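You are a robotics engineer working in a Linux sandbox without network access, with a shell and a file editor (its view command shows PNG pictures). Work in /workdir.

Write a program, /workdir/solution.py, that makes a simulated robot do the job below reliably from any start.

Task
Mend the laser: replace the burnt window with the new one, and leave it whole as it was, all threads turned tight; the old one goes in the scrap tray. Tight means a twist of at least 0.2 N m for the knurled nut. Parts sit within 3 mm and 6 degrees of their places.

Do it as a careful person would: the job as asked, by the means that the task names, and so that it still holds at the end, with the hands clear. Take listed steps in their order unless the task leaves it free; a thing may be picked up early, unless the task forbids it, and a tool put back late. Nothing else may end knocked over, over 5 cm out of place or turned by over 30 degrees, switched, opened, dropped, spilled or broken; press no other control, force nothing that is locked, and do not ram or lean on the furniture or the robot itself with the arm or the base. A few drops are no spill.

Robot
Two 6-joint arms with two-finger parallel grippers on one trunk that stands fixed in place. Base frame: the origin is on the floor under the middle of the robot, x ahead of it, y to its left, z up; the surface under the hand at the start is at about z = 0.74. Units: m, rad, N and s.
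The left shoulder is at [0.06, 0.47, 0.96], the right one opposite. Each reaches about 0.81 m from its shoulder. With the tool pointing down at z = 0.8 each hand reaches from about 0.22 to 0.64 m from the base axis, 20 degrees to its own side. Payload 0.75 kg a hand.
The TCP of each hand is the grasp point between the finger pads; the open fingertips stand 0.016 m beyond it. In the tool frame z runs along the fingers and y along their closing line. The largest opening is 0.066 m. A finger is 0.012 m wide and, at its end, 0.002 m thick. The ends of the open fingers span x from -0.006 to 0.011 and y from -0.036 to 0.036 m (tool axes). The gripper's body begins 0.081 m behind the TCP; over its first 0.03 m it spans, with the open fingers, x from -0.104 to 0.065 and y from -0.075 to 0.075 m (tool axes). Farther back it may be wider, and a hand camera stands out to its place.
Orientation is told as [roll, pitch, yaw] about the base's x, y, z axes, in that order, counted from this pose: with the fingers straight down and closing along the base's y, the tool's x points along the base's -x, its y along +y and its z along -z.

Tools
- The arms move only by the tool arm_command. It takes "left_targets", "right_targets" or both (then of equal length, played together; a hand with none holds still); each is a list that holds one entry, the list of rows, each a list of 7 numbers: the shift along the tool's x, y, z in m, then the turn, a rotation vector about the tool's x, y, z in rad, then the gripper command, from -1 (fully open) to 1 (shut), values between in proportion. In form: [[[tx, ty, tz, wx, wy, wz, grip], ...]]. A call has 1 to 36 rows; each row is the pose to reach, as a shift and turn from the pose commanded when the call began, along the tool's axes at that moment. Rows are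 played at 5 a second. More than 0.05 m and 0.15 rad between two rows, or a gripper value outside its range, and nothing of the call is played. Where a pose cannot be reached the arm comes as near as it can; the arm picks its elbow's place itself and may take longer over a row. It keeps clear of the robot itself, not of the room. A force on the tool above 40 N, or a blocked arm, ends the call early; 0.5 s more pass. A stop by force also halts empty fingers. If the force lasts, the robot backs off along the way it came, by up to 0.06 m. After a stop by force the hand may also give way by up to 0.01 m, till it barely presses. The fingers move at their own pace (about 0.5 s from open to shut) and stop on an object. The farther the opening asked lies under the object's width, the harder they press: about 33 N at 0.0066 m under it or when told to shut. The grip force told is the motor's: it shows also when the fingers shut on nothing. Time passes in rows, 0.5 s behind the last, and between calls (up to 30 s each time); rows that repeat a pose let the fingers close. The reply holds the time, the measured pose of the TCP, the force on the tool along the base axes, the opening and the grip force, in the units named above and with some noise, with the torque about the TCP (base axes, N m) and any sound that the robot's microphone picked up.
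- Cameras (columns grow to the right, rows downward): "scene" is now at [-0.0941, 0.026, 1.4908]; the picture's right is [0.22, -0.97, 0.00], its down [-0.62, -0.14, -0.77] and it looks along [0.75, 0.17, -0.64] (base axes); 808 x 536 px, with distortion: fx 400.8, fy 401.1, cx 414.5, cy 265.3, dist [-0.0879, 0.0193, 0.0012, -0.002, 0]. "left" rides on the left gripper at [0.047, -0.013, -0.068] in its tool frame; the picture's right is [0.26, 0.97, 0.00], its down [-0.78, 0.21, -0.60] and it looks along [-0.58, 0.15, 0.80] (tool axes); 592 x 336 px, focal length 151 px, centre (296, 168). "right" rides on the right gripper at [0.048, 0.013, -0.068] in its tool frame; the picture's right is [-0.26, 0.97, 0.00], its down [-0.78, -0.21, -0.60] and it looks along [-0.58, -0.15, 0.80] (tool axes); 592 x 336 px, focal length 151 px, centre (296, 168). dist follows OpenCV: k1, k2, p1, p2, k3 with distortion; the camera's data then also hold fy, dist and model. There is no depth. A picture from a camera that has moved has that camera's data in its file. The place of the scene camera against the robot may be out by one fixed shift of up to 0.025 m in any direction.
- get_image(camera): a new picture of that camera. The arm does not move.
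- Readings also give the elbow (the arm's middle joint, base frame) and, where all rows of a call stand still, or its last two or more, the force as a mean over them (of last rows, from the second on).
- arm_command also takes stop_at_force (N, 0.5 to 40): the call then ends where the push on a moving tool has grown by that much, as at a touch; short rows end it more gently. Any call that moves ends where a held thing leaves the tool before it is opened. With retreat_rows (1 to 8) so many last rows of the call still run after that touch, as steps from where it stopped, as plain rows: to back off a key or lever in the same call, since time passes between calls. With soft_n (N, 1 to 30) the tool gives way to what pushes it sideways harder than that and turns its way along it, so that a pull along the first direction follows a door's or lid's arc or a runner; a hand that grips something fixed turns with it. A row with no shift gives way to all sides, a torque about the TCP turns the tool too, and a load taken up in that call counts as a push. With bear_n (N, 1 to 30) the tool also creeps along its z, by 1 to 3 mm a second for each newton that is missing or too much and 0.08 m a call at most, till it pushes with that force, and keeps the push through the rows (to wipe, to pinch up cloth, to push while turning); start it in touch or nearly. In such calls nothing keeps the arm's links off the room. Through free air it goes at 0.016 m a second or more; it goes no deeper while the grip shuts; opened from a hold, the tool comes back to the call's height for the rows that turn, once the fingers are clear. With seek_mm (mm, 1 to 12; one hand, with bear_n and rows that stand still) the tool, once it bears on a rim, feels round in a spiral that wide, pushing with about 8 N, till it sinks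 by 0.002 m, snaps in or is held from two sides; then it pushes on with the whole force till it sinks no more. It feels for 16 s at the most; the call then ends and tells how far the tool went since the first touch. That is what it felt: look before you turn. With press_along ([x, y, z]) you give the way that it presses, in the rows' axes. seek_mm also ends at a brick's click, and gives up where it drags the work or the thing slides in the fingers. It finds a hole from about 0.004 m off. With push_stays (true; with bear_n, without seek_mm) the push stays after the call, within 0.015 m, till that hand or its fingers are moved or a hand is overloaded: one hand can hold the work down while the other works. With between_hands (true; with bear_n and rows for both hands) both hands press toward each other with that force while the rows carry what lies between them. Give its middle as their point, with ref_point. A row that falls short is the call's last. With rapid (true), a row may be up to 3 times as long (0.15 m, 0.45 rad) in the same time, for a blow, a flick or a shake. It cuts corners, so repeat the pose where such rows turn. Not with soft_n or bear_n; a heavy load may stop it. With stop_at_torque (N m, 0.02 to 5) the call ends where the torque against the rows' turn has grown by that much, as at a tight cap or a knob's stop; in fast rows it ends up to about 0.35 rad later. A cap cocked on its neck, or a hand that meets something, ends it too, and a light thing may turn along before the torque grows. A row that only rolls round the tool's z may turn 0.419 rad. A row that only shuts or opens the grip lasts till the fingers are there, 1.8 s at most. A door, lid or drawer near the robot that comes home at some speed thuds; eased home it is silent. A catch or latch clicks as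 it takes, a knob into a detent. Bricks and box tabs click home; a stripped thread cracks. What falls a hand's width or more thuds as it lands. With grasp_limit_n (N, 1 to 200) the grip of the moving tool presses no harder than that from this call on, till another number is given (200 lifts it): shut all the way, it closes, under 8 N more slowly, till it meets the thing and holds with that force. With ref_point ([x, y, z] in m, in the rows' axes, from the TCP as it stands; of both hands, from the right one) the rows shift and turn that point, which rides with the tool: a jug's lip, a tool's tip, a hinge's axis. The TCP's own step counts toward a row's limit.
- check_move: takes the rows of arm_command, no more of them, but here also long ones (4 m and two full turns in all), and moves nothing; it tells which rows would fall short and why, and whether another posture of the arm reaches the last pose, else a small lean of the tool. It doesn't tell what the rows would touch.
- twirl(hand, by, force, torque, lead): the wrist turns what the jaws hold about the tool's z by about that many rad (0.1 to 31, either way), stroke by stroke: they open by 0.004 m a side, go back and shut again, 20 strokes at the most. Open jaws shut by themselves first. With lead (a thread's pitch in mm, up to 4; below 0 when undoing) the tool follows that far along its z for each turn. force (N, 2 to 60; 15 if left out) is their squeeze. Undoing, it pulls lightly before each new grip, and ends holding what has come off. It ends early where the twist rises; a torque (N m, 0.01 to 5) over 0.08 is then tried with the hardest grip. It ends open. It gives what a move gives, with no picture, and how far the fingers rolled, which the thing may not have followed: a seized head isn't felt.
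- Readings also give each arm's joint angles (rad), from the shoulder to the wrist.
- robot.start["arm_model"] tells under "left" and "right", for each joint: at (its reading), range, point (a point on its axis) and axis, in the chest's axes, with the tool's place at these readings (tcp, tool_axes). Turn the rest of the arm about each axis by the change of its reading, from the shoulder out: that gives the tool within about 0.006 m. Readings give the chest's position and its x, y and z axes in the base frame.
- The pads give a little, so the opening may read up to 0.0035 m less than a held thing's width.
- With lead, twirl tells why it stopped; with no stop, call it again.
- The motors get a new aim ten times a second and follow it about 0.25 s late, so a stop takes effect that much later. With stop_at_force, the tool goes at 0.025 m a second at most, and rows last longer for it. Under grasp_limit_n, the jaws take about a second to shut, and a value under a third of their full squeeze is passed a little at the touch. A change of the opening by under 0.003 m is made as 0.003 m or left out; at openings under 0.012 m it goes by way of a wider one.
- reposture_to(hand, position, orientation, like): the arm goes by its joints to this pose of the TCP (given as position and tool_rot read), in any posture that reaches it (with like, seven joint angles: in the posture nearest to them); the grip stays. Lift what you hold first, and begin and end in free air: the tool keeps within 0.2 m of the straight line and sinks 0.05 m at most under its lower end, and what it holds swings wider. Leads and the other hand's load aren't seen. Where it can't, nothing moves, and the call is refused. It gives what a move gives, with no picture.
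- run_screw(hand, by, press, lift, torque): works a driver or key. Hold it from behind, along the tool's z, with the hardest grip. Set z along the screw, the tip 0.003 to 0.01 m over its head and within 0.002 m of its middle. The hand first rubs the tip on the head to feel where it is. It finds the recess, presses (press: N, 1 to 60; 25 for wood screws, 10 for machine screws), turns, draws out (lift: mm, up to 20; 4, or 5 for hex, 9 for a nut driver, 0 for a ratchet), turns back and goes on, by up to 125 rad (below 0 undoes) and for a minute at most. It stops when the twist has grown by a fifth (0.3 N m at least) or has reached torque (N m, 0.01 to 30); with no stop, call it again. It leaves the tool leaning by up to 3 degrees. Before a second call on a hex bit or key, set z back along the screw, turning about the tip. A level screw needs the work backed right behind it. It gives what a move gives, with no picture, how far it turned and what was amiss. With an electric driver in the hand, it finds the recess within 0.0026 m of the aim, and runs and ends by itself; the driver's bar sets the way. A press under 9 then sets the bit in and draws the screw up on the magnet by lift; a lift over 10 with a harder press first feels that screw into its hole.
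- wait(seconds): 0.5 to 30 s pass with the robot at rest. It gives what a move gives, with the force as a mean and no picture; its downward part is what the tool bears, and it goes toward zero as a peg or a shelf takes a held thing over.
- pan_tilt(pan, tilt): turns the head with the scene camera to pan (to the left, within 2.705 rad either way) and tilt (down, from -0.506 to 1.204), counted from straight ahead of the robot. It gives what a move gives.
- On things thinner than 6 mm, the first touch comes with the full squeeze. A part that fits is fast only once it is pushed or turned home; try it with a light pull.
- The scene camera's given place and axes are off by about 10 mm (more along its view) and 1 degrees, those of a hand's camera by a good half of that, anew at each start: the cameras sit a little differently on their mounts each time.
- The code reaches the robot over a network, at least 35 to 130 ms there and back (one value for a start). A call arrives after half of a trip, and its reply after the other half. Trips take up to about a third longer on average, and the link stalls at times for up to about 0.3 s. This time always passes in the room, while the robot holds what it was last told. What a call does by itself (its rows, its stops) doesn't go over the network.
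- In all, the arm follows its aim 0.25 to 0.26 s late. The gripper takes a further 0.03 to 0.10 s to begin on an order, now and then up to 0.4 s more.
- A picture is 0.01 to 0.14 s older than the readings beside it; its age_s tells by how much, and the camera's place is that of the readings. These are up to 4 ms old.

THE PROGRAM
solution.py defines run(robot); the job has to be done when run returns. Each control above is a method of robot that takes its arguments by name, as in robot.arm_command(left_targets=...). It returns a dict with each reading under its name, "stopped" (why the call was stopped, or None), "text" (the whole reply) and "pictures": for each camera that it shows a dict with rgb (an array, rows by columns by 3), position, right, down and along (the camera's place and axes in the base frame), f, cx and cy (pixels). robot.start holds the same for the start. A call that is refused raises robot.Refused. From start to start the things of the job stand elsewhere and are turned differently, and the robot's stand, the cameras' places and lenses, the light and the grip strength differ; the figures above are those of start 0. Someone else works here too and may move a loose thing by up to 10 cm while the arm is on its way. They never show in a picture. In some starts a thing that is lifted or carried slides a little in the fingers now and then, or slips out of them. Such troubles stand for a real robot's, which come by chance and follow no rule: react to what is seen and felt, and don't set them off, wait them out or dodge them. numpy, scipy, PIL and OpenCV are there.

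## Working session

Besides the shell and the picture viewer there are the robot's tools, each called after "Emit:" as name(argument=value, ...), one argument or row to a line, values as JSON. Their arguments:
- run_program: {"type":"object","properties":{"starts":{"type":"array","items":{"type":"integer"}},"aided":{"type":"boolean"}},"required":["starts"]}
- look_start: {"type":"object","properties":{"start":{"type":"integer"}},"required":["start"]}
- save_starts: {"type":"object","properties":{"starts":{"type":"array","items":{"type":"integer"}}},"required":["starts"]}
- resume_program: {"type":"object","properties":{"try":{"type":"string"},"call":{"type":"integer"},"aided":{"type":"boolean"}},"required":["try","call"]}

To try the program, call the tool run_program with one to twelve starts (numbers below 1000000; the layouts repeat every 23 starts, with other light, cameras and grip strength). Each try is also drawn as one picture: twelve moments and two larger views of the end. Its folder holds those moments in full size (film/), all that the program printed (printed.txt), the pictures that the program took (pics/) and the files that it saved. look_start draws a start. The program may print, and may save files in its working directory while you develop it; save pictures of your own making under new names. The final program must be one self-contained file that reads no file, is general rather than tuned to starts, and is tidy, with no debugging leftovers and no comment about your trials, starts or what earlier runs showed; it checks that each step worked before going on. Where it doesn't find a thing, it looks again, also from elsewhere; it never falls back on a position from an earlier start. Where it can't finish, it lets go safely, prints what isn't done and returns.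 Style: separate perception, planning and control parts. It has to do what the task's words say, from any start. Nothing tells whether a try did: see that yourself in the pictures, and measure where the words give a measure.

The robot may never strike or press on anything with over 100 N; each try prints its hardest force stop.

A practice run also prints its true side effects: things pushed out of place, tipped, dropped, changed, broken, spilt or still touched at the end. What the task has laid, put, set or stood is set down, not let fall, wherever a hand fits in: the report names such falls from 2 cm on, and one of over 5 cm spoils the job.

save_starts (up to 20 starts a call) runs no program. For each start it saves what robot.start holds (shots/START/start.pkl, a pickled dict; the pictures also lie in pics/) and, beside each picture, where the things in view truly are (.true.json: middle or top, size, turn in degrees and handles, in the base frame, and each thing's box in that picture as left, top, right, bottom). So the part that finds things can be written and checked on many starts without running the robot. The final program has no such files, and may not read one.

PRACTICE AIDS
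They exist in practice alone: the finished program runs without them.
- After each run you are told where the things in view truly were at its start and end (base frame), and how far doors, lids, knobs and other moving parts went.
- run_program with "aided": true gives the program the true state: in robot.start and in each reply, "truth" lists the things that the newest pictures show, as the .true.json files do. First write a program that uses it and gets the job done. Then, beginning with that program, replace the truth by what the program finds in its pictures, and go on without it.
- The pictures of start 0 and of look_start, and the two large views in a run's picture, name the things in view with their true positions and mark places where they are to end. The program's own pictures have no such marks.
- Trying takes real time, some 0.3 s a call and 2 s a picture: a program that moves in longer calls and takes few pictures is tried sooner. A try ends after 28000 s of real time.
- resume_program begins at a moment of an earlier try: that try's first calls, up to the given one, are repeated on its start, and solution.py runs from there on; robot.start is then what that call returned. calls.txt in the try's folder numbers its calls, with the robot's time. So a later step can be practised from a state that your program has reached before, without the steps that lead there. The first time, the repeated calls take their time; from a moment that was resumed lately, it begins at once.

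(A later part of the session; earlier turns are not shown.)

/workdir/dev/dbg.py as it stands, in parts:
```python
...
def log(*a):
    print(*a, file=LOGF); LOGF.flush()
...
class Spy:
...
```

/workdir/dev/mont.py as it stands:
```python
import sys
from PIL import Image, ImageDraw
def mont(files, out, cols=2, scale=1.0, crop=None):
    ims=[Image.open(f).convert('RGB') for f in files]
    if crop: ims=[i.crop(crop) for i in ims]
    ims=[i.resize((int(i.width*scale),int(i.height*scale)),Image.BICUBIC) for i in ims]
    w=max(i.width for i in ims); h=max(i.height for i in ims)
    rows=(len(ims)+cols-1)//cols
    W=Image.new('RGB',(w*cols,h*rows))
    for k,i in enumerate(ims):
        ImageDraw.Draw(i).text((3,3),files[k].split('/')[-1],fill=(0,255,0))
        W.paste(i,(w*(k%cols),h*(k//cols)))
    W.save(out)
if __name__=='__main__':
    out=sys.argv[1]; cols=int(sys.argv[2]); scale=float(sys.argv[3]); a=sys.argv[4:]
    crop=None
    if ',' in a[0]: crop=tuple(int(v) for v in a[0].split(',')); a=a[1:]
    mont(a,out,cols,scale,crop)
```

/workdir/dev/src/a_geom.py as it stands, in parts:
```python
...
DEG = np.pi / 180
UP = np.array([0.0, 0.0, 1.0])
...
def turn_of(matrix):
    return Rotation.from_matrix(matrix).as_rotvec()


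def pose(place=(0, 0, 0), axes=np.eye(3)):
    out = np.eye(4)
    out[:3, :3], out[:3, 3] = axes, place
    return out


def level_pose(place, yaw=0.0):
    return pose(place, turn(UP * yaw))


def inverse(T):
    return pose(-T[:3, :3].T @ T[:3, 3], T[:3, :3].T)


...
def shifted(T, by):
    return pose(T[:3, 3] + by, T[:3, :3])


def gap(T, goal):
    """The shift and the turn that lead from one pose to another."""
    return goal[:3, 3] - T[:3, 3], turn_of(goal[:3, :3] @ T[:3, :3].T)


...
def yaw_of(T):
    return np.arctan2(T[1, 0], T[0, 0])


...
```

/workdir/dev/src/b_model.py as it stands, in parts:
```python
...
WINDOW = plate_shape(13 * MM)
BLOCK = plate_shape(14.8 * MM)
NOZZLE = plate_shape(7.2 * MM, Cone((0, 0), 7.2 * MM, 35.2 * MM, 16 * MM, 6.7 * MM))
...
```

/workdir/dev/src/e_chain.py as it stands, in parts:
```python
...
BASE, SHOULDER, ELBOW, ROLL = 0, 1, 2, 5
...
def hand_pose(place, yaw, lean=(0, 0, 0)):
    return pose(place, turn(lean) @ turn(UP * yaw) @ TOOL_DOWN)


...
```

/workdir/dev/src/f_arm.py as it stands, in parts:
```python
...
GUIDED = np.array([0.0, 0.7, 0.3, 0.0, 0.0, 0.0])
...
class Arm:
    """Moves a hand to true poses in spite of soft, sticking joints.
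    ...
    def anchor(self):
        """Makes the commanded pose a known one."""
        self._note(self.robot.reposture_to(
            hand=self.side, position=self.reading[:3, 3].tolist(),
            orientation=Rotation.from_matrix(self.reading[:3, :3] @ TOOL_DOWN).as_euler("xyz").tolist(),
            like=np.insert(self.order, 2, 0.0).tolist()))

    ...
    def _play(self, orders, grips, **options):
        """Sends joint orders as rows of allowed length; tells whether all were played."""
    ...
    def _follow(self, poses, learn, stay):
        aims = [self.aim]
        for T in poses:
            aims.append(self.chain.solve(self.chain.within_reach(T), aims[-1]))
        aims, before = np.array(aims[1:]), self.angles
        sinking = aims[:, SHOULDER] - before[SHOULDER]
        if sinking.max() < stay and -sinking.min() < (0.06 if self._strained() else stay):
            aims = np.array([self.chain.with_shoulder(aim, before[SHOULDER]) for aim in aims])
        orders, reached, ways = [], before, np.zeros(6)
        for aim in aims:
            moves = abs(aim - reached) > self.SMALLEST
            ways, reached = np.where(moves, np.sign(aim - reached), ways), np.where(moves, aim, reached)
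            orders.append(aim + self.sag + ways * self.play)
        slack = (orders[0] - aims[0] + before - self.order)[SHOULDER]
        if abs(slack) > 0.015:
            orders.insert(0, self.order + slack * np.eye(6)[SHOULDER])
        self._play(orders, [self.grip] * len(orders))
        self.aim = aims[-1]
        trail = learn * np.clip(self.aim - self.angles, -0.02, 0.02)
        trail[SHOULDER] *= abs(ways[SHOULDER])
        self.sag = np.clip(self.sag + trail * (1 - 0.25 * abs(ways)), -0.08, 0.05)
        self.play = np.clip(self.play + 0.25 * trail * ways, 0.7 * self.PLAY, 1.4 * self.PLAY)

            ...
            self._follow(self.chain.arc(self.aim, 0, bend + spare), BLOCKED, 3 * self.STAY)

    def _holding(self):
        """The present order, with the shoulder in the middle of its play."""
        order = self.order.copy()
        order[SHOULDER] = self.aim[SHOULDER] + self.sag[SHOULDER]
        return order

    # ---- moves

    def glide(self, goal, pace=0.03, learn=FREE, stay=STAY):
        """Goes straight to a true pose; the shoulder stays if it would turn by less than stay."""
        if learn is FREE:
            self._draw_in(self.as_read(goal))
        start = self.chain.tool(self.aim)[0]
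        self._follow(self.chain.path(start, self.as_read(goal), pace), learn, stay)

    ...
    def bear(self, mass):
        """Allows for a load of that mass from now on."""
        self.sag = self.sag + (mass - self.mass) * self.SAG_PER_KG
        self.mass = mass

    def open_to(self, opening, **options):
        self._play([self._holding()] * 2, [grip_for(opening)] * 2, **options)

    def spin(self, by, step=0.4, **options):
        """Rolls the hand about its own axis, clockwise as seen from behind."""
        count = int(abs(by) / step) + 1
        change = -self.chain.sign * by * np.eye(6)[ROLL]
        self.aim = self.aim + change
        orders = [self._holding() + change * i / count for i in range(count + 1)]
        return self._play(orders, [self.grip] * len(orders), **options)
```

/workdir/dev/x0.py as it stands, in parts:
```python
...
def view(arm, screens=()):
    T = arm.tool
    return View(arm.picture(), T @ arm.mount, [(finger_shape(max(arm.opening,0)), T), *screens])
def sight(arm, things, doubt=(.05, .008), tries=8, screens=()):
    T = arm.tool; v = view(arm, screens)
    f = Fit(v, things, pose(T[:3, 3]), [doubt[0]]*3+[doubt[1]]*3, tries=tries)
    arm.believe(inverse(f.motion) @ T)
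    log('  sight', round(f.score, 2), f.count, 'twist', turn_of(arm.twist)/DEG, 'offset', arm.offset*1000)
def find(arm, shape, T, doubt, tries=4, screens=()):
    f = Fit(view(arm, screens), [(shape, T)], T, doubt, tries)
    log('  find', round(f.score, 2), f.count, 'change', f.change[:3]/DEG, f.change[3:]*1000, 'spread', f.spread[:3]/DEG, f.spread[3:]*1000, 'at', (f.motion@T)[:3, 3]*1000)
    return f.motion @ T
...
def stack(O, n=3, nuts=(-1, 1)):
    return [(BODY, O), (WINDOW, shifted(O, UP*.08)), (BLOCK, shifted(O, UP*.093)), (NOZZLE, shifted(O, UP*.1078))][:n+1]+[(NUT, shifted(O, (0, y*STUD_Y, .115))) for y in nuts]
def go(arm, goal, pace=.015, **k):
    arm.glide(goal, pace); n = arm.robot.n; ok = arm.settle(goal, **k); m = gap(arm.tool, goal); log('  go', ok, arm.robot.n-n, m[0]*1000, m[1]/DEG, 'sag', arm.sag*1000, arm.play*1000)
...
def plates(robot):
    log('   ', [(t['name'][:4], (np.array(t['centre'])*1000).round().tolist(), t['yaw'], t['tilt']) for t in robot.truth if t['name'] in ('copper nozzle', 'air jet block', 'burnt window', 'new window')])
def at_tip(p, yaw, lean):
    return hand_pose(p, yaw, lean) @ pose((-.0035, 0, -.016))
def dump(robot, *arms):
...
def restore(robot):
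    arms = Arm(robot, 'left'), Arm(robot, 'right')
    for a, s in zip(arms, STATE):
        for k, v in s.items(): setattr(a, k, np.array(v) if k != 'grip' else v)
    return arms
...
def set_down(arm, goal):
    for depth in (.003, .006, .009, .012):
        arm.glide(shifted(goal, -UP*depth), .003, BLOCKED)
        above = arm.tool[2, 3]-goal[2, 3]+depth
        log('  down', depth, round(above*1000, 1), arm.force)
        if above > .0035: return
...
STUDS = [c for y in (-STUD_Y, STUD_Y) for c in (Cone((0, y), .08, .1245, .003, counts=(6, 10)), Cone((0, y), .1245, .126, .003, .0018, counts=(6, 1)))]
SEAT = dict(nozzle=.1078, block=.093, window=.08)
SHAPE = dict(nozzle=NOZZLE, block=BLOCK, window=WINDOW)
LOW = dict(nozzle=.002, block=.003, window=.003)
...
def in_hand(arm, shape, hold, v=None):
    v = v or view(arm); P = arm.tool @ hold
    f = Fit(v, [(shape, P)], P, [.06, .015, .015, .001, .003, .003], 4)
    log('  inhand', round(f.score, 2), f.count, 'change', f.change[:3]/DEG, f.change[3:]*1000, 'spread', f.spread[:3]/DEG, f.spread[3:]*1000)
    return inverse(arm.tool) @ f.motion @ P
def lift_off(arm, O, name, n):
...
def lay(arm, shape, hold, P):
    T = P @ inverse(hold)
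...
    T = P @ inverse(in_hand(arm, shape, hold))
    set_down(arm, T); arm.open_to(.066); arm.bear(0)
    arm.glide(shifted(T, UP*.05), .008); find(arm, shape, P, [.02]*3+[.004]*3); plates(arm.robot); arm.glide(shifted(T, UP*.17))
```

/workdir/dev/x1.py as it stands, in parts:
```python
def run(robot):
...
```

```bash
cd /workdir; cat dev/mk.sh dev/dbg.py dev/x0.py dev/x1.py dev/st.py; ls runs | tail -5; ls runs/031_start0 | head -20
```

```text
#!/bin/bash
# usage: mk.sh [extra files...]  -> solution.py
cd /workdir; cat dev/src/*.py "$@" > solution.py; python3 -m py_compile solution.py
import pickle, time
np.set_printoptions(precision=1, suppress=True, linewidth=220)
LOGF = open('log.txt', 'w')
def log(*a):
    print(*a, file=LOGF); LOGF.flush()
PICS = []
class Spy:
    def __init__(s, robot):
        s._r = robot; s.start = robot.start; s.Refused = robot.Refused; s.n = 0; s.last = robot.start; s.truth = robot.start.get('truth')
    def __getattr__(s, name):
        f = getattr(s._r, name)
        def call(**k):
            s.n += 1
            try: r = f(**k)
            except Exception as e:
                log(f'#{s.n} {name} REFUSED', e); raise
            if r.get('truth'): s.truth = r['truth']
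            if name == 'get_image':
                log(f'#{s.n} image', k['camera'])
                PICS.append(dict(n=s.n, cam=k['camera'], pic={a: b for a, b in r['pictures'][k['camera']].items() if a != 'rgb'}, read={a: b for a, b in s.last.items() if a not in ('pictures', 'text', 'truth')}, truth=r.get('truth')))
                pickle.dump(PICS, open('pics.pkl', 'wb'))
                return r
            if 'left_position' not in r:
                log(f'#{s.n} {name}', r['text'][:300]); return r
            s.last = r
            side = k.get('hand') or ('right' if 'right_targets' in k else 'left')
            o = {a: b for a, b in k.items() if not a.endswith('targets') and a != 'hand'}
            rows = k.get(side + '_targets')
            mv = '' if not rows else f'{len(rows[0])}r {np.array(rows[0][-1][:3])*1000} g{rows[0][-1][6]:.2f}'
            extra = [l for l in r['text'].split('\n') if l and not l.startswith(('time_s', 'left_', 'right_', 'chest', 'head', 'left joints', 'right joints', 'stopped', 'stops so far'))]
            g = lambda n: np.array(r[f'{side}_{n}'])
            log(f"#{s.n} t{r['time_s']:.0f} {name[:3]} {side[0]} {mv} {o or ''} p{g('position')*1000} r{np.degrees(g('tool_rot'))} F{g('wrist_force')} T{(g('wrist_torque')*100).round()} w{g('width')*1000:.1f} gf{g('gripper_force')}", r['stopped'] or '', extra or '')
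            return r
        return call
h = np.pi/2
TIP = 16*MM
def calibrate(arm):
    arm.glide(hand_pose((0.30, arm.chain.sign*0.30, 1.0), 0))
    arm.glide(hand_pose((0.32, arm.chain.sign*0.25, 0.86), 0, (0, 0.25, 0)))
    pic = arm.picture()
    v = View(pic, inverse(arm.reading) @ camera_pose(pic))
    f = FingerFit(v, arm.opening, [.006]*3+[.004, .004, .01])
    arm.mount = inverse(f.motion) @ v.camera
    log('mount', f.score, arm.mount[:3, 3]*1000)
    arm.glide(hand_pose((0.32, arm.chain.sign*0.25, 0.96), 0))
def view(arm, screens=()):
    T = arm.tool
    return View(arm.picture(), T @ arm.mount, [(finger_shape(max(arm.opening,0)), T), *screens])
def sight(arm, things, doubt=(.05, .008), tries=8, screens=()):
    T = arm.tool; v = view(arm, screens)
    f = Fit(v, things, pose(T[:3, 3]), [doubt[0]]*3+[doubt[1]]*3, tries=tries)
    arm.believe(inverse(f.motion) @ T)
    log('  sight', round(f.score, 2), f.count, 'twist', turn_of(arm.twist)/DEG, 'offset', arm.offset*1000)
def find(arm, shape, T, doubt, tries=4, screens=()):
    f = Fit(view(arm, screens), [(shape, T)], T, doubt, tries)
    log('  find', round(f.score, 2), f.count, 'change', f.change[:3]/DEG, f.change[3:]*1000, 'spread', f.spread[:3]/DEG, f.spread[3:]*1000, 'at', (f.motion@T)[:3, 3]*1000)
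    return f.motion @ T
def laser_of(robot):
    c = [t['centre'] for t in robot.start['truth'] if t['name'] == 'copper nozzle'][0]
    return pose((c[0], c[1], TABLE_Z))
def stack(O, n=3, nuts=(-1, 1)):
    return [(BODY, O), (WINDOW, shifted(O, UP*.08)), (BLOCK, shifted(O, UP*.093)), (NOZZLE, shifted(O, UP*.1078))][:n+1]+[(NUT, shifted(O, (0, y*STUD_Y, .115))) for y in nuts]
def go(arm, goal, pace=.015, **k):
    arm.glide(goal, pace); n = arm.robot.n; ok = arm.settle(goal, **k); m = gap(arm.tool, goal); log('  go', ok, arm.robot.n-n, m[0]*1000, m[1]/DEG, 'sag', arm.sag*1000, arm.play*1000)
def tru(robot, name):
    return [(t['centre'], t['yaw'], t['tilt']) for t in robot.truth if t['name'] == name and 'centre' in t]
def plates(robot):
    log('   ', [(t['name'][:4], (np.array(t['centre'])*1000).round().tolist(), t['yaw'], t['tilt']) for t in robot.truth if t['name'] in ('copper nozzle', 'air jet block', 'burnt window', 'new window')])
def at_tip(p, yaw, lean):
    return hand_pose(p, yaw, lean) @ pose((-.0035, 0, -.016))
def dump(robot, *arms):
    open(f'state{robot.n}.py', 'w').write('STATE='+repr([{k: np.array(getattr(a, k)).tolist() for k in 'mount twist offset order aim sag play grip'.split()} for a in arms])+'\n')
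def restore(robot):
    arms = Arm(robot, 'left'), Arm(robot, 'right')
    for a, s in zip(arms, STATE):
        for k, v in s.items(): setattr(a, k, np.array(v) if k != 'grip' else v)
    return arms
def stroke_yaw(arm, place, way):
    """yaw at which a stroke of `way` (+ clockwise) is centred on the roll joint's range"""
    T = hand_pose(place, 0)
    roll = arm.chain.sign*way*1.55
    return arm.chain.sign*(roll-arm.chain.bearing(T))
def set_down(arm, goal):
    for depth in (.003, .006, .009, .012):
        arm.glide(shifted(goal, -UP*depth), .003, BLOCKED)
        above = arm.tool[2, 3]-goal[2, 3]+depth
        log('  down', depth, round(above*1000, 1), arm.force)
        if above > .0035: return
def undo(arm, O, y, things):
    c = carry(O, (0, y*STUD_Y, .127+TIP))
    yaw = stroke_yaw(arm, c, -1)
    arm.open_to(.05)
    go(arm, hand_pose(c+UP*.06, yaw), .03, near=.003, height=.004)
    sight(arm, things)
    go(arm, hand_pose(c+UP*.025, yaw)); sight(arm, things, (.01, .002), 2)
    T = hand_pose(c, yaw)
    go(arm, T, .006)
    for k in range(24):
        arm.open_to(0); arm.spin(-3.1)
        if k >= 8:
            here = hand_pose((*c[:2], arm.tool[2, 3]), yaw+3.1)
            if pull(arm, here): break
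            arm.glide(here, .005, BLOCKED, 0)
        arm.open_to(.038); arm.spin(3.1)
        arm.settle(shifted(T, UP*min(k+1, 10)*.0005), .002, .0025, rounds=4)
    arm.glide(shifted(here, UP*.045), .005, GUIDED)
    nut = find(arm, NUT, pose(carry(arm.tool, (0, 0, .016+.011))), [.02, .02, .001, .002, .002, .004])
    return inverse(arm.tool) @ nut
def park_nut(arm, xy, hold):
    yaw = arm.chain.sign*h
    arm.glide(hand_pose((*xy, .93), yaw))
    T = hand_pose((*xy, TABLE_Z+hold[2, 3]), yaw)
    go(arm, shifted(T, UP*.012), .02, near=.003, height=.003)
    set_down(arm, T); arm.open_to(.04); arm.open_to(.06)
    arm.glide(shifted(T, UP*.04), .008); arm.glide(shifted(T, UP*.2))
def pull(arm, here):
    for lift, least in ((.007, .003), (.014, .009)):
        arm.glide(shifted(here, UP*lift), .004, BLOCKED, 0)
        rose = arm.tool[2, 3]-here[2, 3]; log('  rose', round(rose*1000, 1), round(here[2, 3]*1000, 1), arm.force[2])
        if rose < least: return False
    return True
STUDS = [c for y in (-STUD_Y, STUD_Y) for c in (Cone((0, y), .08, .1245, .003, counts=(6, 10)), Cone((0, y), .1245, .126, .003, .0018, counts=(6, 1)))]
SEAT = dict(nozzle=.1078, block=.093, window=.08)
SHAPE = dict(nozzle=NOZZLE, block=BLOCK, window=WINDOW)
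LOW = dict(nozzle=.002, block=.003, window=.003)
def grip_pose(arm, P, low):
    return P @ at_tip((0, 0, low), arm.chain.sign*h, (-.25*arm.chain.sign, 0, 0))
def in_hand(arm, shape, hold, v=None):
    v = v or view(arm); P = arm.tool @ hold
    f = Fit(v, [(shape, P)], P, [.06, .015, .015, .001, .003, .003], 4)
    log('  inhand', round(f.score, 2), f.count, 'change', f.change[:3]/DEG, f.change[3:]*1000, 'spread', f.spread[:3]/DEG, f.spread[3:]*1000)
    return inverse(arm.tool) @ f.motion @ P
def lift_off(arm, O, name, n):
    things = stack(O, n, ())+[(STUDS, O)]
    P = shifted(O, UP*SEAT[name]); T = grip_pose(arm, P, LOW[name])
    arm.open_to(.066)
    go(arm, shifted(T, UP*(.165-SEAT[name])), .03, near=.003, height=.004); sight(arm, things)
    go(arm, shifted(T, UP*.02), .01, near=.002, height=.003); sight(arm, things, (.01, .002), 2)
    go(arm, T, .005, height=.001)
    arm.open_to(0); log('  width', arm.opening); arm.bear(dict(nozzle=.5, block=.25, window=.2)[name])
    T = arm.tool; hold = in_hand(arm, SHAPE[name], inverse(T) @ P)
    T = P @ inverse(hold)
    for dz in np.arange(.01, .142-SEAT[name], .01):
        arm.glide(shifted(T, UP*dz), .003, GUIDED); m = gap(arm.tool, shifted(T, UP*dz)); log('  lift', m[0]*1000, m[1]/DEG, arm.force, arm.sag[1:3]*1000)
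    hold = in_hand(arm, SHAPE[name], hold); plates(arm.robot)
    sight(arm, stack(O, n-1, ())+[(STUDS, O)], (.01, .002), 2, [(SHAPE[name], arm.tool @ hold)])
    arm.glide(shifted(T, UP*(.153-SEAT[name])), .01)
    return hold
def lay(arm, shape, hold, P):
    T = P @ inverse(hold)
    arm.glide(shifted(T, UP*(.893-P[2, 3]))); go(arm, shifted(T, UP*.012), .02, near=.003, height=.003)
    T = P @ inverse(in_hand(arm, shape, hold))
    set_down(arm, T); arm.open_to(.066); arm.bear(0)
    arm.glide(shifted(T, UP*.05), .008); find(arm, shape, P, [.02]*3+[.004]*3); plates(arm.robot); arm.glide(shifted(T, UP*.17))
def run(robot):
    robot = Spy(robot)
    L, R = restore(robot)
    O = pose((.443, .01, .74))
    lay(L, NOZZLE, lift_off(L, O, 'nozzle', 3), level_pose((.31, .13, .74)))
    lay(L, BLOCK, lift_off(L, O, 'block', 2), level_pose((.31, .30, .74)))
    lay(L, WINDOW, lift_off(L, O, 'window', 1), level_pose((.448, .28, .744)))
    dump(robot, L, R)
    robot.get_image(camera='scene')
STATE=[{'mount': [[0.2570023775420032, -0.7751029532708035, -0.5772046342231133, 0.05199185019852304], [0.966408607690856, 0.20486279106071031, 0.15519548904474637, -0.015011476385246447], [-0.0020447295127653795, -0.5977011365805615, 0.8017163902600007, -0.07123873122048842], [0.0, 0.0, 0.0, 1.0]], 'twist': [[0.9999735151776561, 0.00709232788716209, -0.0016333488247763548], [-0.007111620591880796, 0.9999011940583178, -0.01212546796242741], [0.0015471896456328098, 0.01213676257869859, 0.9999251497978783]], 'offset': [0.00040043689250562897, 0.0010726827745251022, -0.00158246858197586], 'order': [0.5501874514575292, 0.8765631141037183, 0.37581011519849705, 0.009081530428251211, 1.7856970426408254, 2.1335227712519558], 'aim': [0.5469965123752485, 0.924268809419546, 0.3928398140908226, 0.012249911009972296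, 1.7781943223769776, 2.1271230273826474], 'sag': [0.00018481492626065688, -0.016458566879147162, -0.01807969889232557, 0.000570827017628437, 0.0062168690972099795, -0.00010806501813976363], 'play': [0.0014772103021934665, 0.0189285568617293, 0.0042, 0.0021, 0.0042, 0.004429542022284284], 'grip': -0.8181818181818181}, {'mount': [[-0.2657230350055811, -0.773448145799156, -0.5754730527377211, 0.04273917748305079], [0.9640456124465664, -0.21151043213559922, -0.16087073761358217, 0.00942097885636641], [0.002706619653618868, -0.5975293322152978, 0.801842485375022, -0.06627588338335964], [0.0, 0.0, 0.0, 1.0]], 'twist': [[0.9991011690926012, 0.021869588152444854, -0.036312188474962606], [-0.02258700998948005, 0.9995553568635658, -0.019465753134301187], [0.03587033450546398, 0.020268440477572147, 0.999150894221225]], 'offset': [-0.002092228021217335, 0.00506086827047024, -3.7476142645487265e-05], 'order': [0.4111128723007477, -0.29869128559094527, 2.0460381265354783, -0.00938512016485081, 1.4005759876452606, 0.3844643057148842], 'aim': [0.41174630328786166, -0.26282359663719335, 2.0538132558165607, -0.004061334486227879, 1.3924050551426252, 0.38938091180136586], 'sag': [-0.0031516827027365593, -0.00793433771262741, -0.009765708628403596, 0.0005564283186217972, 0.002018349474163329, -0.0027450636068699747], 'play': [0.0021, 0.017354549729594288, 0.0042, 0.0035012820103837022, 0.0035491389905093445, 0.006845180080011791], 'grip': -0.8181818181818181}]
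027_start0
028_start0
029_start0
030_start0
031_start0
calls.txt
film
film.png
log.txt
pics
pics.pkl
printed.txt
solution.py
```

```bash
cd /workdir; cut -c1-230 runs/031_start0/log.txt | tail -32; ls runs/031_start0/pics | tail -12
```

```text
#55 t398 arm l 9r [-7.  -2.2 18.5] g1.00  p[310.9 306.7 757.8] r[-0.1 16.6 90.9] F[-5.   1.8  8.2] T[16. 22. -6.] w43.3 gf33.1  
  down 0.003 1.6 [-5.   1.8  8.2]
#56 t399 arm l 1r [-1.4  2.   3.3] g1.00  p[312.2 305.5 757.6] r[-0.5 17.  90.7] F[-1.8  4.1 14.6] T[  9.  61. -20.] w43.3 gf33.4  
  down 0.006 4.4 [-1.8  4.1 14.6]
#57 t400 arm l 2r [ 3.2 -3.7 -5.1] g-1.00  p[311.4 305.4 756.7] r[-0.4 16.8 90.9] F[ 0.4  0.8 -0.1] T[ -4.  26. -11.] w66.1 gf0.0  
#58 t403 arm l 10r [ 17.4  -0.5 -57.2] g-1.00  p[308.6 307.7 810. ] r[ 0.3 16.6 91.2] F[ 2.5 -1.1 -7.8] T[ 2.  0. -1.] w66.1 gf0.1  
#59 image left
  find 0.86 98 change [ 0.4 -0.2  0.6] [ 3.1 -0.9 -1.2] spread [1.  1.1 0.4] [0.3 0.3 0.8] at [313.1 299.1 738.8]
    [('new ', [550.0, -143.0, 746.0], 44.0, 0), ('air ', [311.0, 298.0, 747.0], -90.0, 0), ('copp', [310.0, 128.0, 758.0], -90.0, 0), ('burn', [443.0, 10.0, 826.0], -90.0, 0)]
#60 t405 arm l 8r [  35.     1.3 -114. ] g-1.00  p[306.9 307.6 928.2] r[ 0.5 16.4 90.6] F[ 1.7 -0.9 -8.8] T[ -8. -20.   7.] w66.1 gf0.0  
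#61 t406 arm l 2r [-2.   0.6  5.7] g-1.00  p[307.1 307.4 928.4] r[ 0.4 16.3 90.7] F[-4.6  2.6 -4.3] T[-13. -24.   5.] w66.1 gf0.1  
#62 t412 arm l 24r [ 275.2 -128.6   97. ] g-1.00  p[441.1  18.2 914.1] r[ 0.9 14.5 91.2] F[-16.3  16.2  -3.2] T[-22. -11.   1.] w66.1 gf0.0  
#63 t413 arm l 2r [  7.8  -1.6 -23.5] g-1.00  p[441.2  16.9 916.8] r[ 0.8 14.7 91.1] F[ 2.6 -2.  -4.2] T[ 8. -7. -2.] w66.1 gf0.0  
#64 t413 arm l 1r [-0.4 -0.6 -2.6] g-1.00  p[441.9  16.1 917.2] r[ 0.5 14.9 90.7] F[ 14.7 -15.4   0.1] T[ 8. 21.  0.] w66.1 gf0.0  
#65 t414 arm l 1r [ 0.6  0.3 -4.7] g-1.00  p[442.1  16.9 921.9] r[ 0.2 15.2 90.8] F[ 17.1 -18.6   0.7] T[ -2. -14.  -3.] w66.1 gf0.0  
  go True 3 [ 0.1 -0.2  1.5] [ 0. -0.  0.] sag [ -0.3 -32.4  -2.8   0.9  -1.8  -1.8] [ 1.4 20.5  3.7  2.2  4.2  4.4]
#66 image left
  sight 0.9 393 twist [ 1.2  0.1 -0.7] offset [ 1.2  0.2 -0.9]
#67 t418 arm l 11r [-25.7   3.6  84.5] g-1.00  p[442.8  16.7 862.5] r[-0.3 15.7 90.3] F[ 1.4 -1.   4.8] T[26. 13. -1.] w66.1 gf0.0  
#68 t418 arm l 2r [ 4.4 -0.5 -9.7] g-1.00  p[443.2  16.7 861.1] r[-0.5 15.7 90.6] F[ 6.6 -6.1  1.9] T[13. 25. -8.] w66.1 gf0.1  
  go True 1 [-1.4  0.4 -2.5] [0.2 0.4 0. ] sag [  0.3 -31.3   1.5   2.2  -4.8  -0.1] [ 1.5 20.8  4.2  2.2  4.2  4.2]
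#69 image left
  sight 0.86 275 twist [ 1.  -0.1 -0.7] offset [ 0.6  0.8 -1.6]
#70 t421 arm l 7r [-10.4   1.4  30.5] g-1.00  p[441.7  16.7 839.3] r[-0.3 15.6 90.7] F[-2.7  1.8  3.7] T[12.  1. -1.] w66.1 gf0.1  
  go True 0 [ 0.7 -0.2 -0.1] [ 0.3  0.4 -0. ] sag [ -0.2 -26.5  -3.3   2.2  -0.3   0.4] [ 1.5 22.4  2.6  2.2  2.7  4.2]
#71 t422 arm l 2r [ 3.9 -1.3 -8.8] g1.00  p[442.2  17.6 836.6] r[-0.1 15.4 90.6] F[-7.2  7.1 -0.7] T[-18. -56.  14.] w51.7 gf32.5  
  width 0.0517
#72 image left
  inhand 0.84 98 change [ 0.5 -0.1 -0.1] [-0.5 -0.1 -0.5] spread [0.7 0.7 0.2] [0.2 0.3 0.4]
#73 t424 arm l 6r [  7.8  -3.3 -26.3] g1.00  p[442.   17.7 836.9] r[ 0.1 15.3 90.6] F[  3.9  -7.6 -16. ] T[ -26. -136.   43.] w51.7 gf33.4  
  lift [ 0.7  0.1 10.2] [-0.6 -0.1  0.2] [  3.9  -7.6 -16. ] [-42.2  -5.8]
#74 t425 arm l 7r [  6.5  -2.2 -18.1] g1.00  p[442.2  17.6 836.7] r[ 0.1 15.4 90.6] F[11.3 -9.   2.9] T[ 32. 129. -48.] w51.7 gf33.2 stopped in row 4 (left hand): the force on the tool passed its limit at 40 N (the readings are fr
277_left.json
277_left.png
286_left.json
286_left.png
292_left.json
292_left.png
299_left.json
299_left.png
302_left.json
302_left.png
305_left.json
305_left.png
```

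View /workdir/runs/031_start0/film.png

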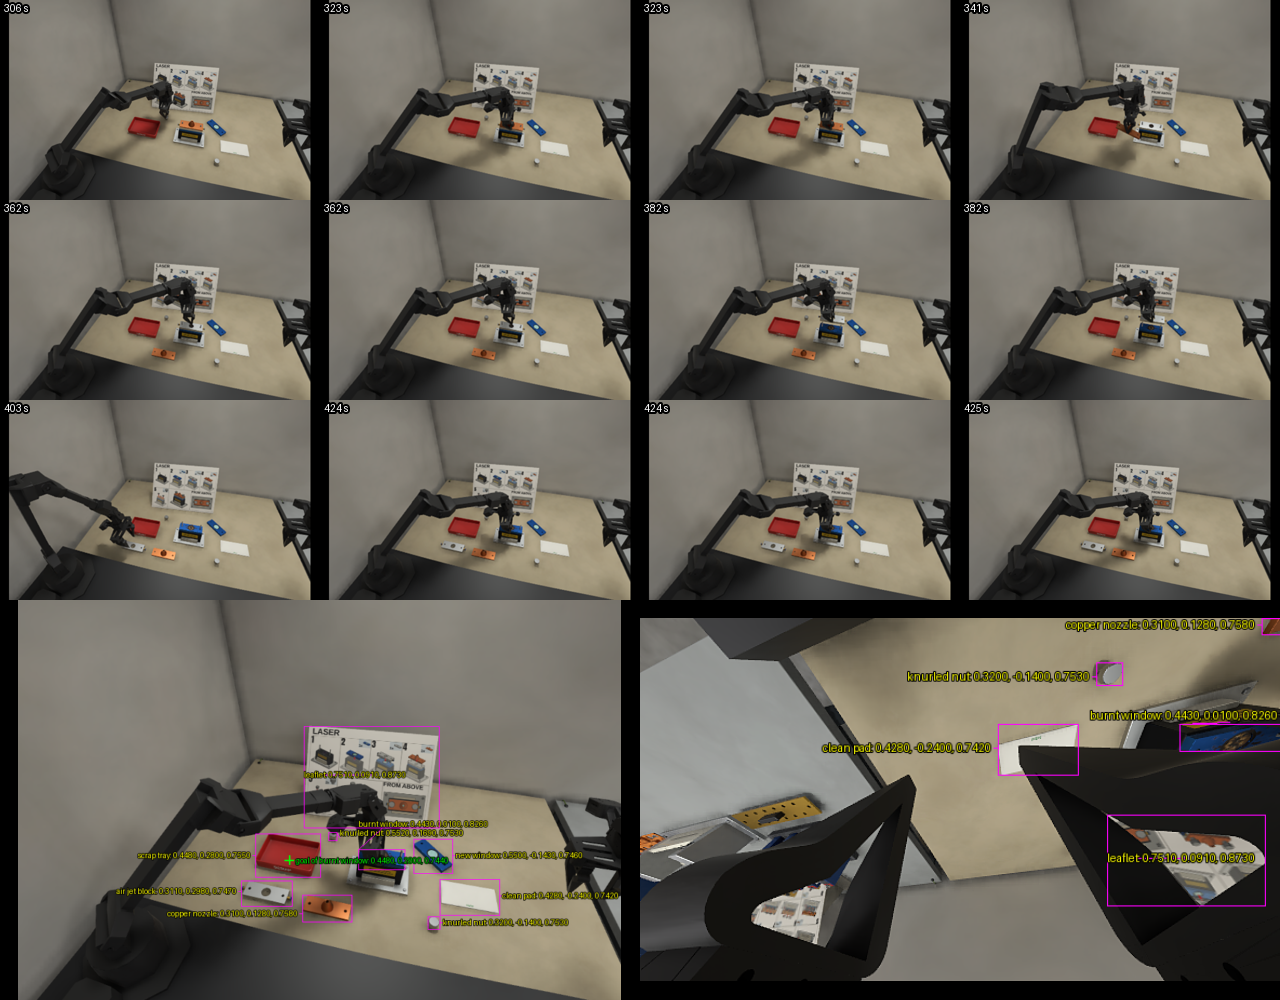

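```bash
cd /workdir; ls runs/031_start0/pics/*.png | tr '\n' ' '; python3 dev/mont.py /tmp/m.png 2 1.3 runs/031_start0/pics/{266,277,292,299,302,305}_left.png
```

```text
runs/031_start0/pics/233_left.png runs/031_start0/pics/236_left.png runs/031_start0/pics/241_left.png runs/031_start0/pics/245_left.png runs/031_start0/pics/246_left.png runs/031_start0/pics/255_left.png runs/031_start0/pics/260_left.png runs/031_start0/pics/266_left.png runs/031_start0/pics/268_left.png runs/031_start0/pics/271_left.png runs/031_start0/pics/276_left.png runs/031_start0/pics/277_left.png runs/031_start0/pics/286_left.png runs/031_start0/pics/292_left.png runs/031_start0/pics/299_left.png runs/031_start0/pics/302_left.png runs/031_start0/pics/305_left.png 
```

View /tmp/m.png

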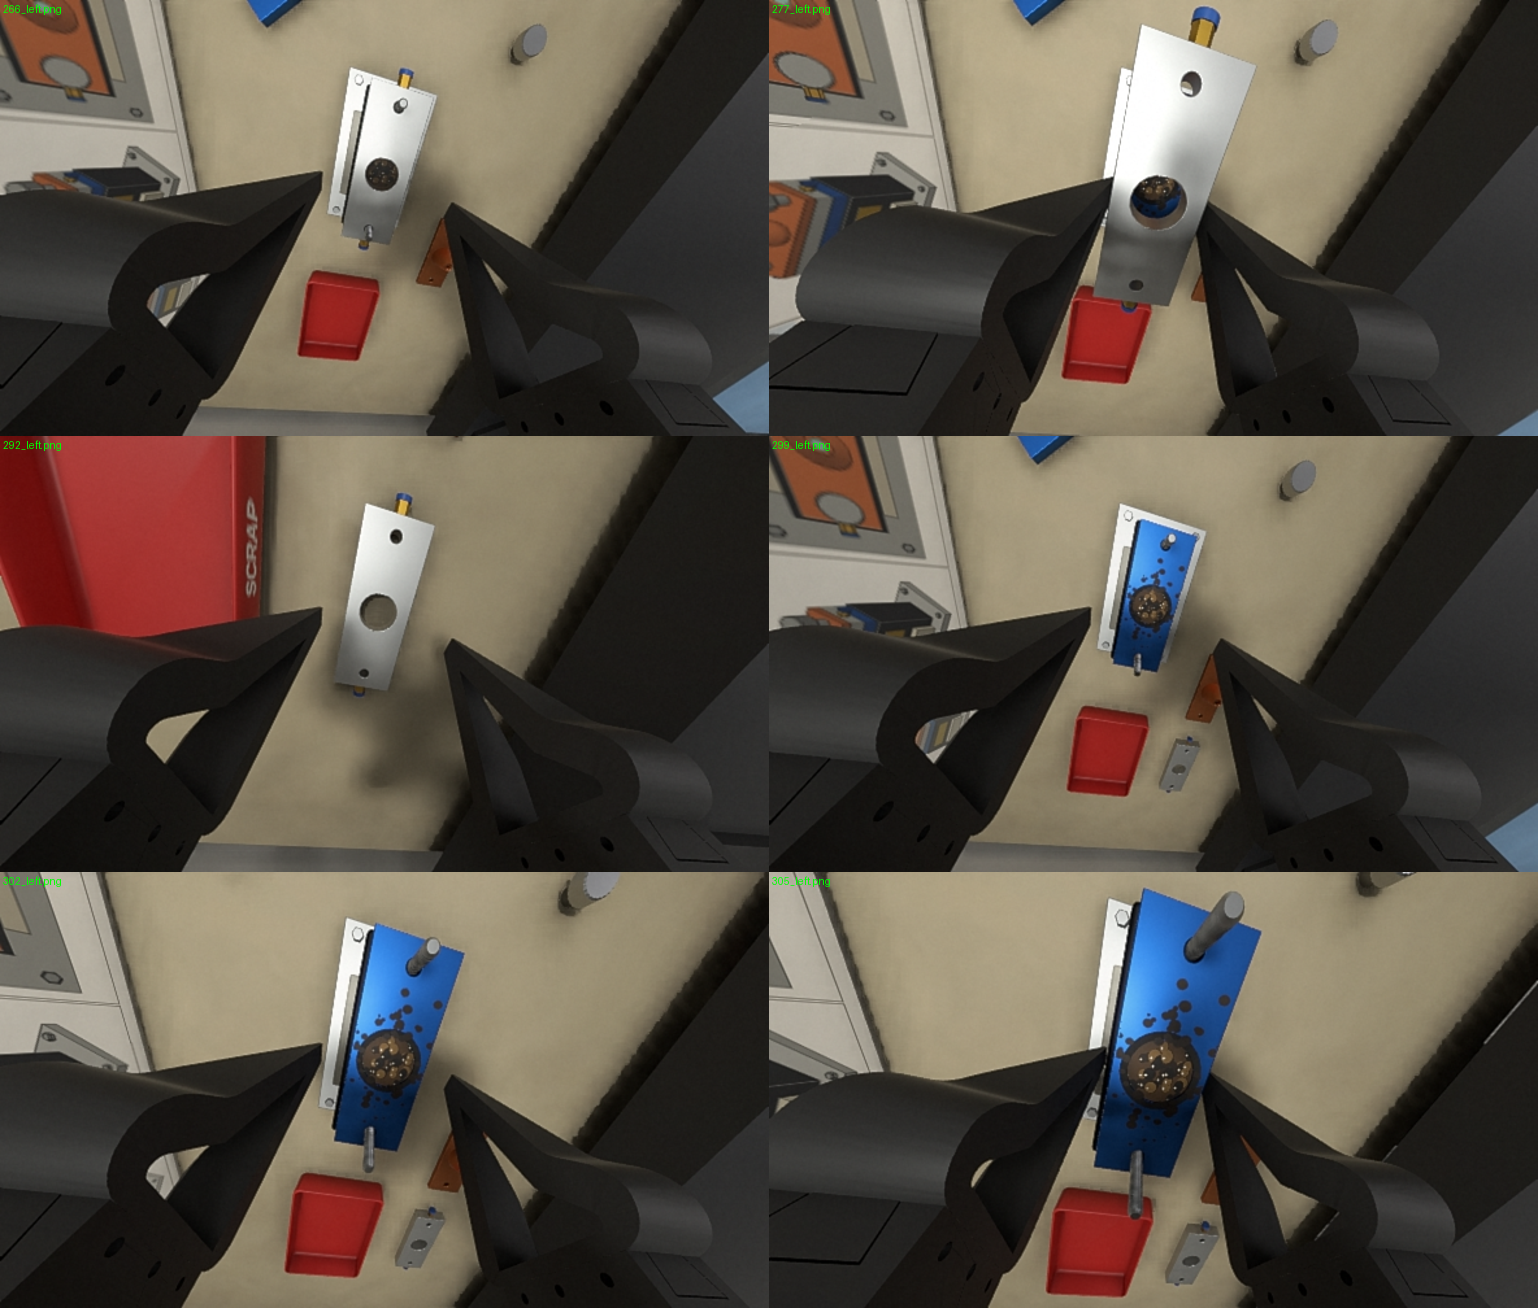

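```bash
cd /workdir; python3 - <<'E'
import re
p='dev/src/f_arm.py'; s=open(p).read()
old=s[s.index("        self._play(orders, [self.grip] * len(orders))\n        self.aim = aims[-1]"):s.index("        trail = learn")]
new='''        if ways[SHOULDER]:
            orders += [orders[-1], orders[-1], orders[-1] - ways * self.play * np.eye(6)[SHOULDER]]
        self._play(orders, [self.grip] * len(orders))
        self.aim = aims[-1]
'''
s=s.replace(old,new)
old=s[s.index("    def _holding(self):"):s.index("    # ---- moves")]
s=s.replace(old,"")
s=s.replace("[self._holding()] * 2","[self.order] * 2").replace("self._holding() + change * i / count for i in range(count + 1)","self.order + change * (i + 1) / count for i in range(count)")
open(p,'w').write(s)
p='dev/x0.py'; s=open(p).read()
s=s.replace("LOW = dict(nozzle=.002, block=.003, window=.003)","LOW = dict(nozzle=.002, block=.004, window=.005)\nMASS = dict(nozzle=.5, block=.25, window=.2)")
s+='''
def pick(arm, name, P, lean=.25):
    shape = SHAPE[name]
    G = at_tip((0, 0, LOW[name]), arm.chain.sign*h, (-lean*arm.chain.sign, 0, 0))
    arm.open_to(.066)
    arm.glide(shifted(P @ G, UP*.15))
    go(arm, shifted(P @ G, UP*.07), .03, near=.004, height=.005); P = find(arm, shape, P, [.03, .03, .1, .01, .01, .004], 8)
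    go(arm, shifted(P @ G, UP*.025), .01, near=.002, height=.003); P = find(arm, shape, P, [.02, .02, .02, .003, .003, .003])
    go(arm, P @ G, .005, height=.001)
    arm.open_to(0); log('  width', arm.opening); arm.bear(MASS[name])
    hold = inverse(arm.tool) @ P
    arm.glide(shifted(arm.tool, UP*.02), .005)
    hold = in_hand(arm, shape, hold)
    arm.glide(shifted(level_pose(P[:3, 3], yaw_of(P)) @ inverse(hold), UP*(.893-P[2, 3])))
    return hold
def put_on(arm, O, name, n, hold):
    shape = SHAPE[name]; things = stack(O, n-1, ())+[(STUDS, O)]
    at = lambda z: shifted(O, UP*z) @ inverse(hold)
    go(arm, at(.150), .03, near=.004, height=.006)
    for z, near, doubt in ((.138, .002, (.02, .004)), (.131, .0008, (.01, .002))):
        v = view(arm); hold = in_hand(arm, shape, hold, v)
        sight(arm, things, doubt, 4, [(shape, arm.tool @ hold)])
        go(arm, at(z), .005, near=near, height=.003)
    sight(arm, things, (.01, .002), 2, [(shape, arm.tool @ hold)]); log('  plate at', ((inverse(O) @ arm.tool @ hold)[:3, 3]*1000), turn_of((arm.tool @ hold)[:3, :3])/DEG); plates(arm.robot)
    for z in np.arange(.120, SEAT[name]+.003, -.009):
        arm.glide(at(z), .003, GUIDED); m = gap(arm.tool, at(z)); log('  sink', z, m[0]*1000, m[1]/DEG, arm.force, arm.sag[1:3]*1000)
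        if z > .11: in_hand(arm, shape, hold); plates(arm.robot)
    set_down(arm, at(SEAT[name])); arm.open_to(.066); arm.bear(0)
    arm.glide(shifted(at(SEAT[name]), UP*.03), .008); sight(arm, stack(O, n, ())+[(STUDS, O)], (.01, .002), 2); plates(arm.robot)
    arm.glide(at(.17))
'''
open(p,'w').write(s)
open('dev/x1.py','w').write('''def run(robot):
    robot = Spy(robot)
    L, R = restore(robot)
    O = pose((.443, .01, .74))
    lay(L, NOZZLE, lift_off(L, O, 'nozzle', 3), level_pose((.31, .17, .74)))
    lay(L, BLOCK, lift_off(L, O, 'block', 2), level_pose((.31, .33, .74)))
    lay(L, WINDOW, lift_off(L, O, 'window', 1), level_pose((.448, .28, .744)))
    dump(robot, L, R)
    hold = pick(L, 'block', level_pose((.31, .33, .74)))
    dump(robot, L, R)
    SEAT['block'] = .08
    put_on(L, O, 'block', 1, hold)
''')
E
dev/mk.sh dev/dbg.py dev/x0.py dev/st.py dev/x1.py
```

```text
(no output)
```

Emit:
resume_program(
  try="024_start0",
  call=190,
  aided=true,
)

```text
start 0: the program ran to its end; ended at 557 s after 145 calls; force stops 0; side effects: none; picture: runs/032_start0/film.png
truly, at the start (base frame, m): new window middle [0.55, -0.143, 0.746], turned 44.0 degrees; air jet block middle [0.443, 0.01, 0.84], turned -90.0 degrees; copper nozzle middle [0.443, 0.01, 0.865], turned -90.0 degrees; knurled nut middle [0.443, 0.058, 0.868], turned -90.0 degrees; knurled nut middle [0.443, -0.038, 0.868], turned -90.0 degrees; burnt window middle [0.443, 0.01, 0.826], turned -90.0 degrees; scrap tray top [0.448, 0.28, 0.744], turned -90.0 degrees; clean pad middle [0.428, -0.24, 0.742], turned -90.0 degrees; scrap tray middle [0.448, 0.28, 0.755], turned -90.0 degrees
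truly, at the end (base frame, m): new window middle [0.55, -0.143, 0.746], turned 44.0 degrees; air jet block middle [0.444, 0.009, 0.827], turned -90.0 degrees; copper nozzle middle [0.31, 0.168, 0.758], turned -91.0 degrees; knurled nut middle [0.552, 0.169, 0.753], turned 101.0 degrees; knurled nut middle [0.32, -0.14, 0.753], turned -169.0 degrees; burnt window middle [0.45, 0.278, 0.75], turned -90.0 degrees; scrap tray top [0.448, 0.28, 0.744], turned -90.0 degrees; scrap tray middle [0.448, 0.28, 0.755], turned -90.0 degrees; clean pad middle [0.428, -0.24, 0.742], turned -90.0 degrees; leaflet middle [0.751, 0.091, 0.873], turned -86.0 degrees
```

```bash
cd /workdir; awk '/^#10[0-9] /{f=1} f' runs/032_start0/log.txt | grep -v '^#.* arm ' | cut -c1-200; ls runs/032_start0
```

```text
#100 image left
  inhand 0.93 90 change [ 1.5  0.  -0.2] [-0.  -0.2  0.2] spread [0.8 0.8 0.3] [0.2 0.3 0.4]
  down 0.003 3.0 [-7.5  1.1 -1.8]
  down 0.006 6.0 [-6.6  1.8  2. ]
#105 image left
  find 0.9 98 change [ 0.5 -0.1  0.3] [ 3.9 -0.7  0.4] spread [1.  1.1 0.4] [0.3 0.3 0.8] at [451.9 279.3 744.4]
    [('new ', [550.0, -143.0, 746.0], 44.0, 0), ('air ', [311.0, 328.0, 747.0], -90.0, 0), ('copp', [310.0, 168.0, 758.0], -91.0, 0), ('burn', [450.0, 278.0, 750.0], -90.0, 0)]
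  go True 0 [ 0.  -0.4  0.3] [-0.1 -0.2 -0.1] sag [ -1.  -14.9  -0.6   4.   -2.3  -1.4] [ 1.1 19.5  3.6  2.7  2.3  5.3]
#110 image left
  find 0.86 98 change [ 0.5 -0.4  0.7] [ 2.8 -1.  -1.4] spread [1.4 1.6 0.4] [0.5 0.4 1. ] at [312.8 329.  738.6]
  go True 2 [ 1.3 -0.4  0.3] [ 0.1 -1.   0.2] sag [ -4.2 -17.6  -4.3   5.   -0.   -4.1] [ 1.4 18.6  4.2  3.   2.6  6.4]
#114 image left
  find 0.9 98 change [ 0.7 -0.3 -0.1] [-0.   0.1 -0.1] spread [0.9 1.  0.3] [0.3 0.3 0.6] at [312.7 329.1 738.5]
  go True 3 [-0.8 -0.6 -0.3] [-0.3  0.5 -0.3] sag [ -1.9 -16.3   0.4  11.5  -4.5 -12.4] [ 2.1 19.1  4.2  3.4  4.1  6.3]
  width 0.0433
#121 image left
  inhand 0.86 90 change [ 0.7  0.1 -0. ] [ 0.9 -0.  -0.1] spread [0.8 0.8 0.2] [0.2 0.3 0.4]
  go True 0 [1.  0.3 5.1] [-0.2 -0.4  0.2] sag [  0.2 -19.7  -4.6   9.4  -3.3  -7.7] [ 1.2 15.4  4.2  4.1  4.2  7.8]
#124 image left
  inhand 0.87 90 change [ 0.2 -0.2 -0.1] [0.1 0.1 0. ] spread [0.8 0.8 0.2] [0.2 0.3 0.4]
#125 image left
  sight 0.91 54 twist [ 1.  -0.3 -0.8] offset [-0.2  1.1 -0.4]
  go True 1 [0.9 1.  1.4] [ 0.4 -0.   0.1] sag [ -0.5 -19.7  -1.9   5.7  -3.5  -5.3] [ 1.5 15.4  3.7  4.2  3.5  7.9]
#128 image left
  inhand 0.9 90 change [-0.1 -0.1  0. ] [ 0.  -0.  -0.1] spread [0.8 0.8 0.2] [0.2 0.3 0.4]
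#129 image left
  sight 0.94 53 twist [ 1.  -0.4 -0.7] offset [ 0.2  1.3 -0.4]
  go True 1 [0.1 0.6 0.5] [0.8 0.3 0.1] sag [  0.6 -19.7  -0.7   4.5  -3.7  -2.5] [ 1.6 15.4  4.   3.2  3.6  7.9]
#132 image left
  sight 0.93 53 twist [ 0.9 -0.3 -0.7] offset [-0.4  0.7 -0.5]
  plate at [ -0.7  -1.5 130.6] [-0.9 -0.3 -0.2]
    [('new ', [550.0, -143.0, 746.0], 44.0, 0), ('air ', [443.0, 9.0, 878.0], -90.0, 2), ('copp', [310.0, 168.0, 758.0], -91.0, 0), ('burn', [450.0, 278.0, 750.0], -90.0, 0)]
  sink 0.12 [ 0.  -0.3  5. ] [-0.3 -0.1  0.2] [ 0.9 -1.8 -1.3] [-23.9  -1. ]
#134 image left
  inhand 0.88 90 change [ 0.1 -0.1  0. ] [ 0. -0.  0.] spread [0.8 0.8 0.2] [0.2 0.3 0.4]
    [('new ', [550.0, -143.0, 746.0], 44.0, 0), ('air ', [444.0, 11.0, 862.0], -90.0, 1), ('copp', [310.0, 168.0, 758.0], -91.0, 0), ('burn', [450.0, 278.0, 750.0], -90.0, 0)]
  sink 0.111 [ 0.4  0.8 -0.1] [0.1 0.1 0.4] [ 5.3 -5.6  2.2] [-23.9  -0.7]
#136 image left
  inhand 0.87 90 change [-0.  -0.1  0. ] [-0.  -0.  -0.1] spread [0.8 0.8 0.2] [0.2 0.3 0.4]
    [('new ', [550.0, -143.0, 746.0], 44.0, 0), ('air ', [443.0, 10.0, 858.0], -90.0, 1), ('copp', [310.0, 168.0, 758.0], -91.0, 0), ('burn', [450.0, 278.0, 750.0], -90.0, 0)]
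  sink 0.10200000000000001 [ 0.1  0.9 -3. ] [0.4 0.3 0.1] [ 3.2 -3.2  2.1] [-23.9   2.2]
  sink 0.09300000000000001 [0.  0.  0.7] [-0.1 -0.2  0.2] [-14.   12.8  -1.8] [-25.9   3.3]
  sink 0.08400000000000002 [1.7 0.1 1.4] [0.3 0.1 0.3] [ 4.9 -4.4  1.4] [-25.9   2.4]
  down 0.003 3.3 [-15.4  14.8  -1.2]
  down 0.006 5.6 [-13.4  13.8  -1.4]
#144 image left
  sight 0.69 266 twist [ 0.9 -0.2 -0.7] offset [ 0.1  0.7 -1.4]
    [('new ', [550.0, -143.0, 746.0], 44.0, 0), ('air ', [444.0, 9.0, 827.0], -90.0, 0), ('copp', [310.0, 168.0, 758.0], -91.0, 0), ('burn', [450.0, 278.0, 750.0], -90.0, 0)]
calls.txt
film
film.png
log.txt
pics
pics.pkl
printed.txt
solution.py
state106.py
state122.py
```

```bash
cd /workdir
cat > dev/x2.py <<'E'
def run(robot):
    robot = Spy(robot)
    L, R = Arm(robot, 'left'), Arm(robot, 'right')
    for a in (L, R):
        a.anchor(); a.glide(hand_pose((0.28, a.chain.sign*0.42, 1.05), 0), .04)
    robot.pan_tilt(pan=0.0, tilt=0.82)
    r = robot.get_image(camera='scene')
    pickle.dump(dict(pic=r['pictures']['scene'], truth=r['truth']), open('survey.pkl', 'wb'))
E
dev/mk.sh dev/dbg.py dev/x2.py
```

```text
(no output)
```

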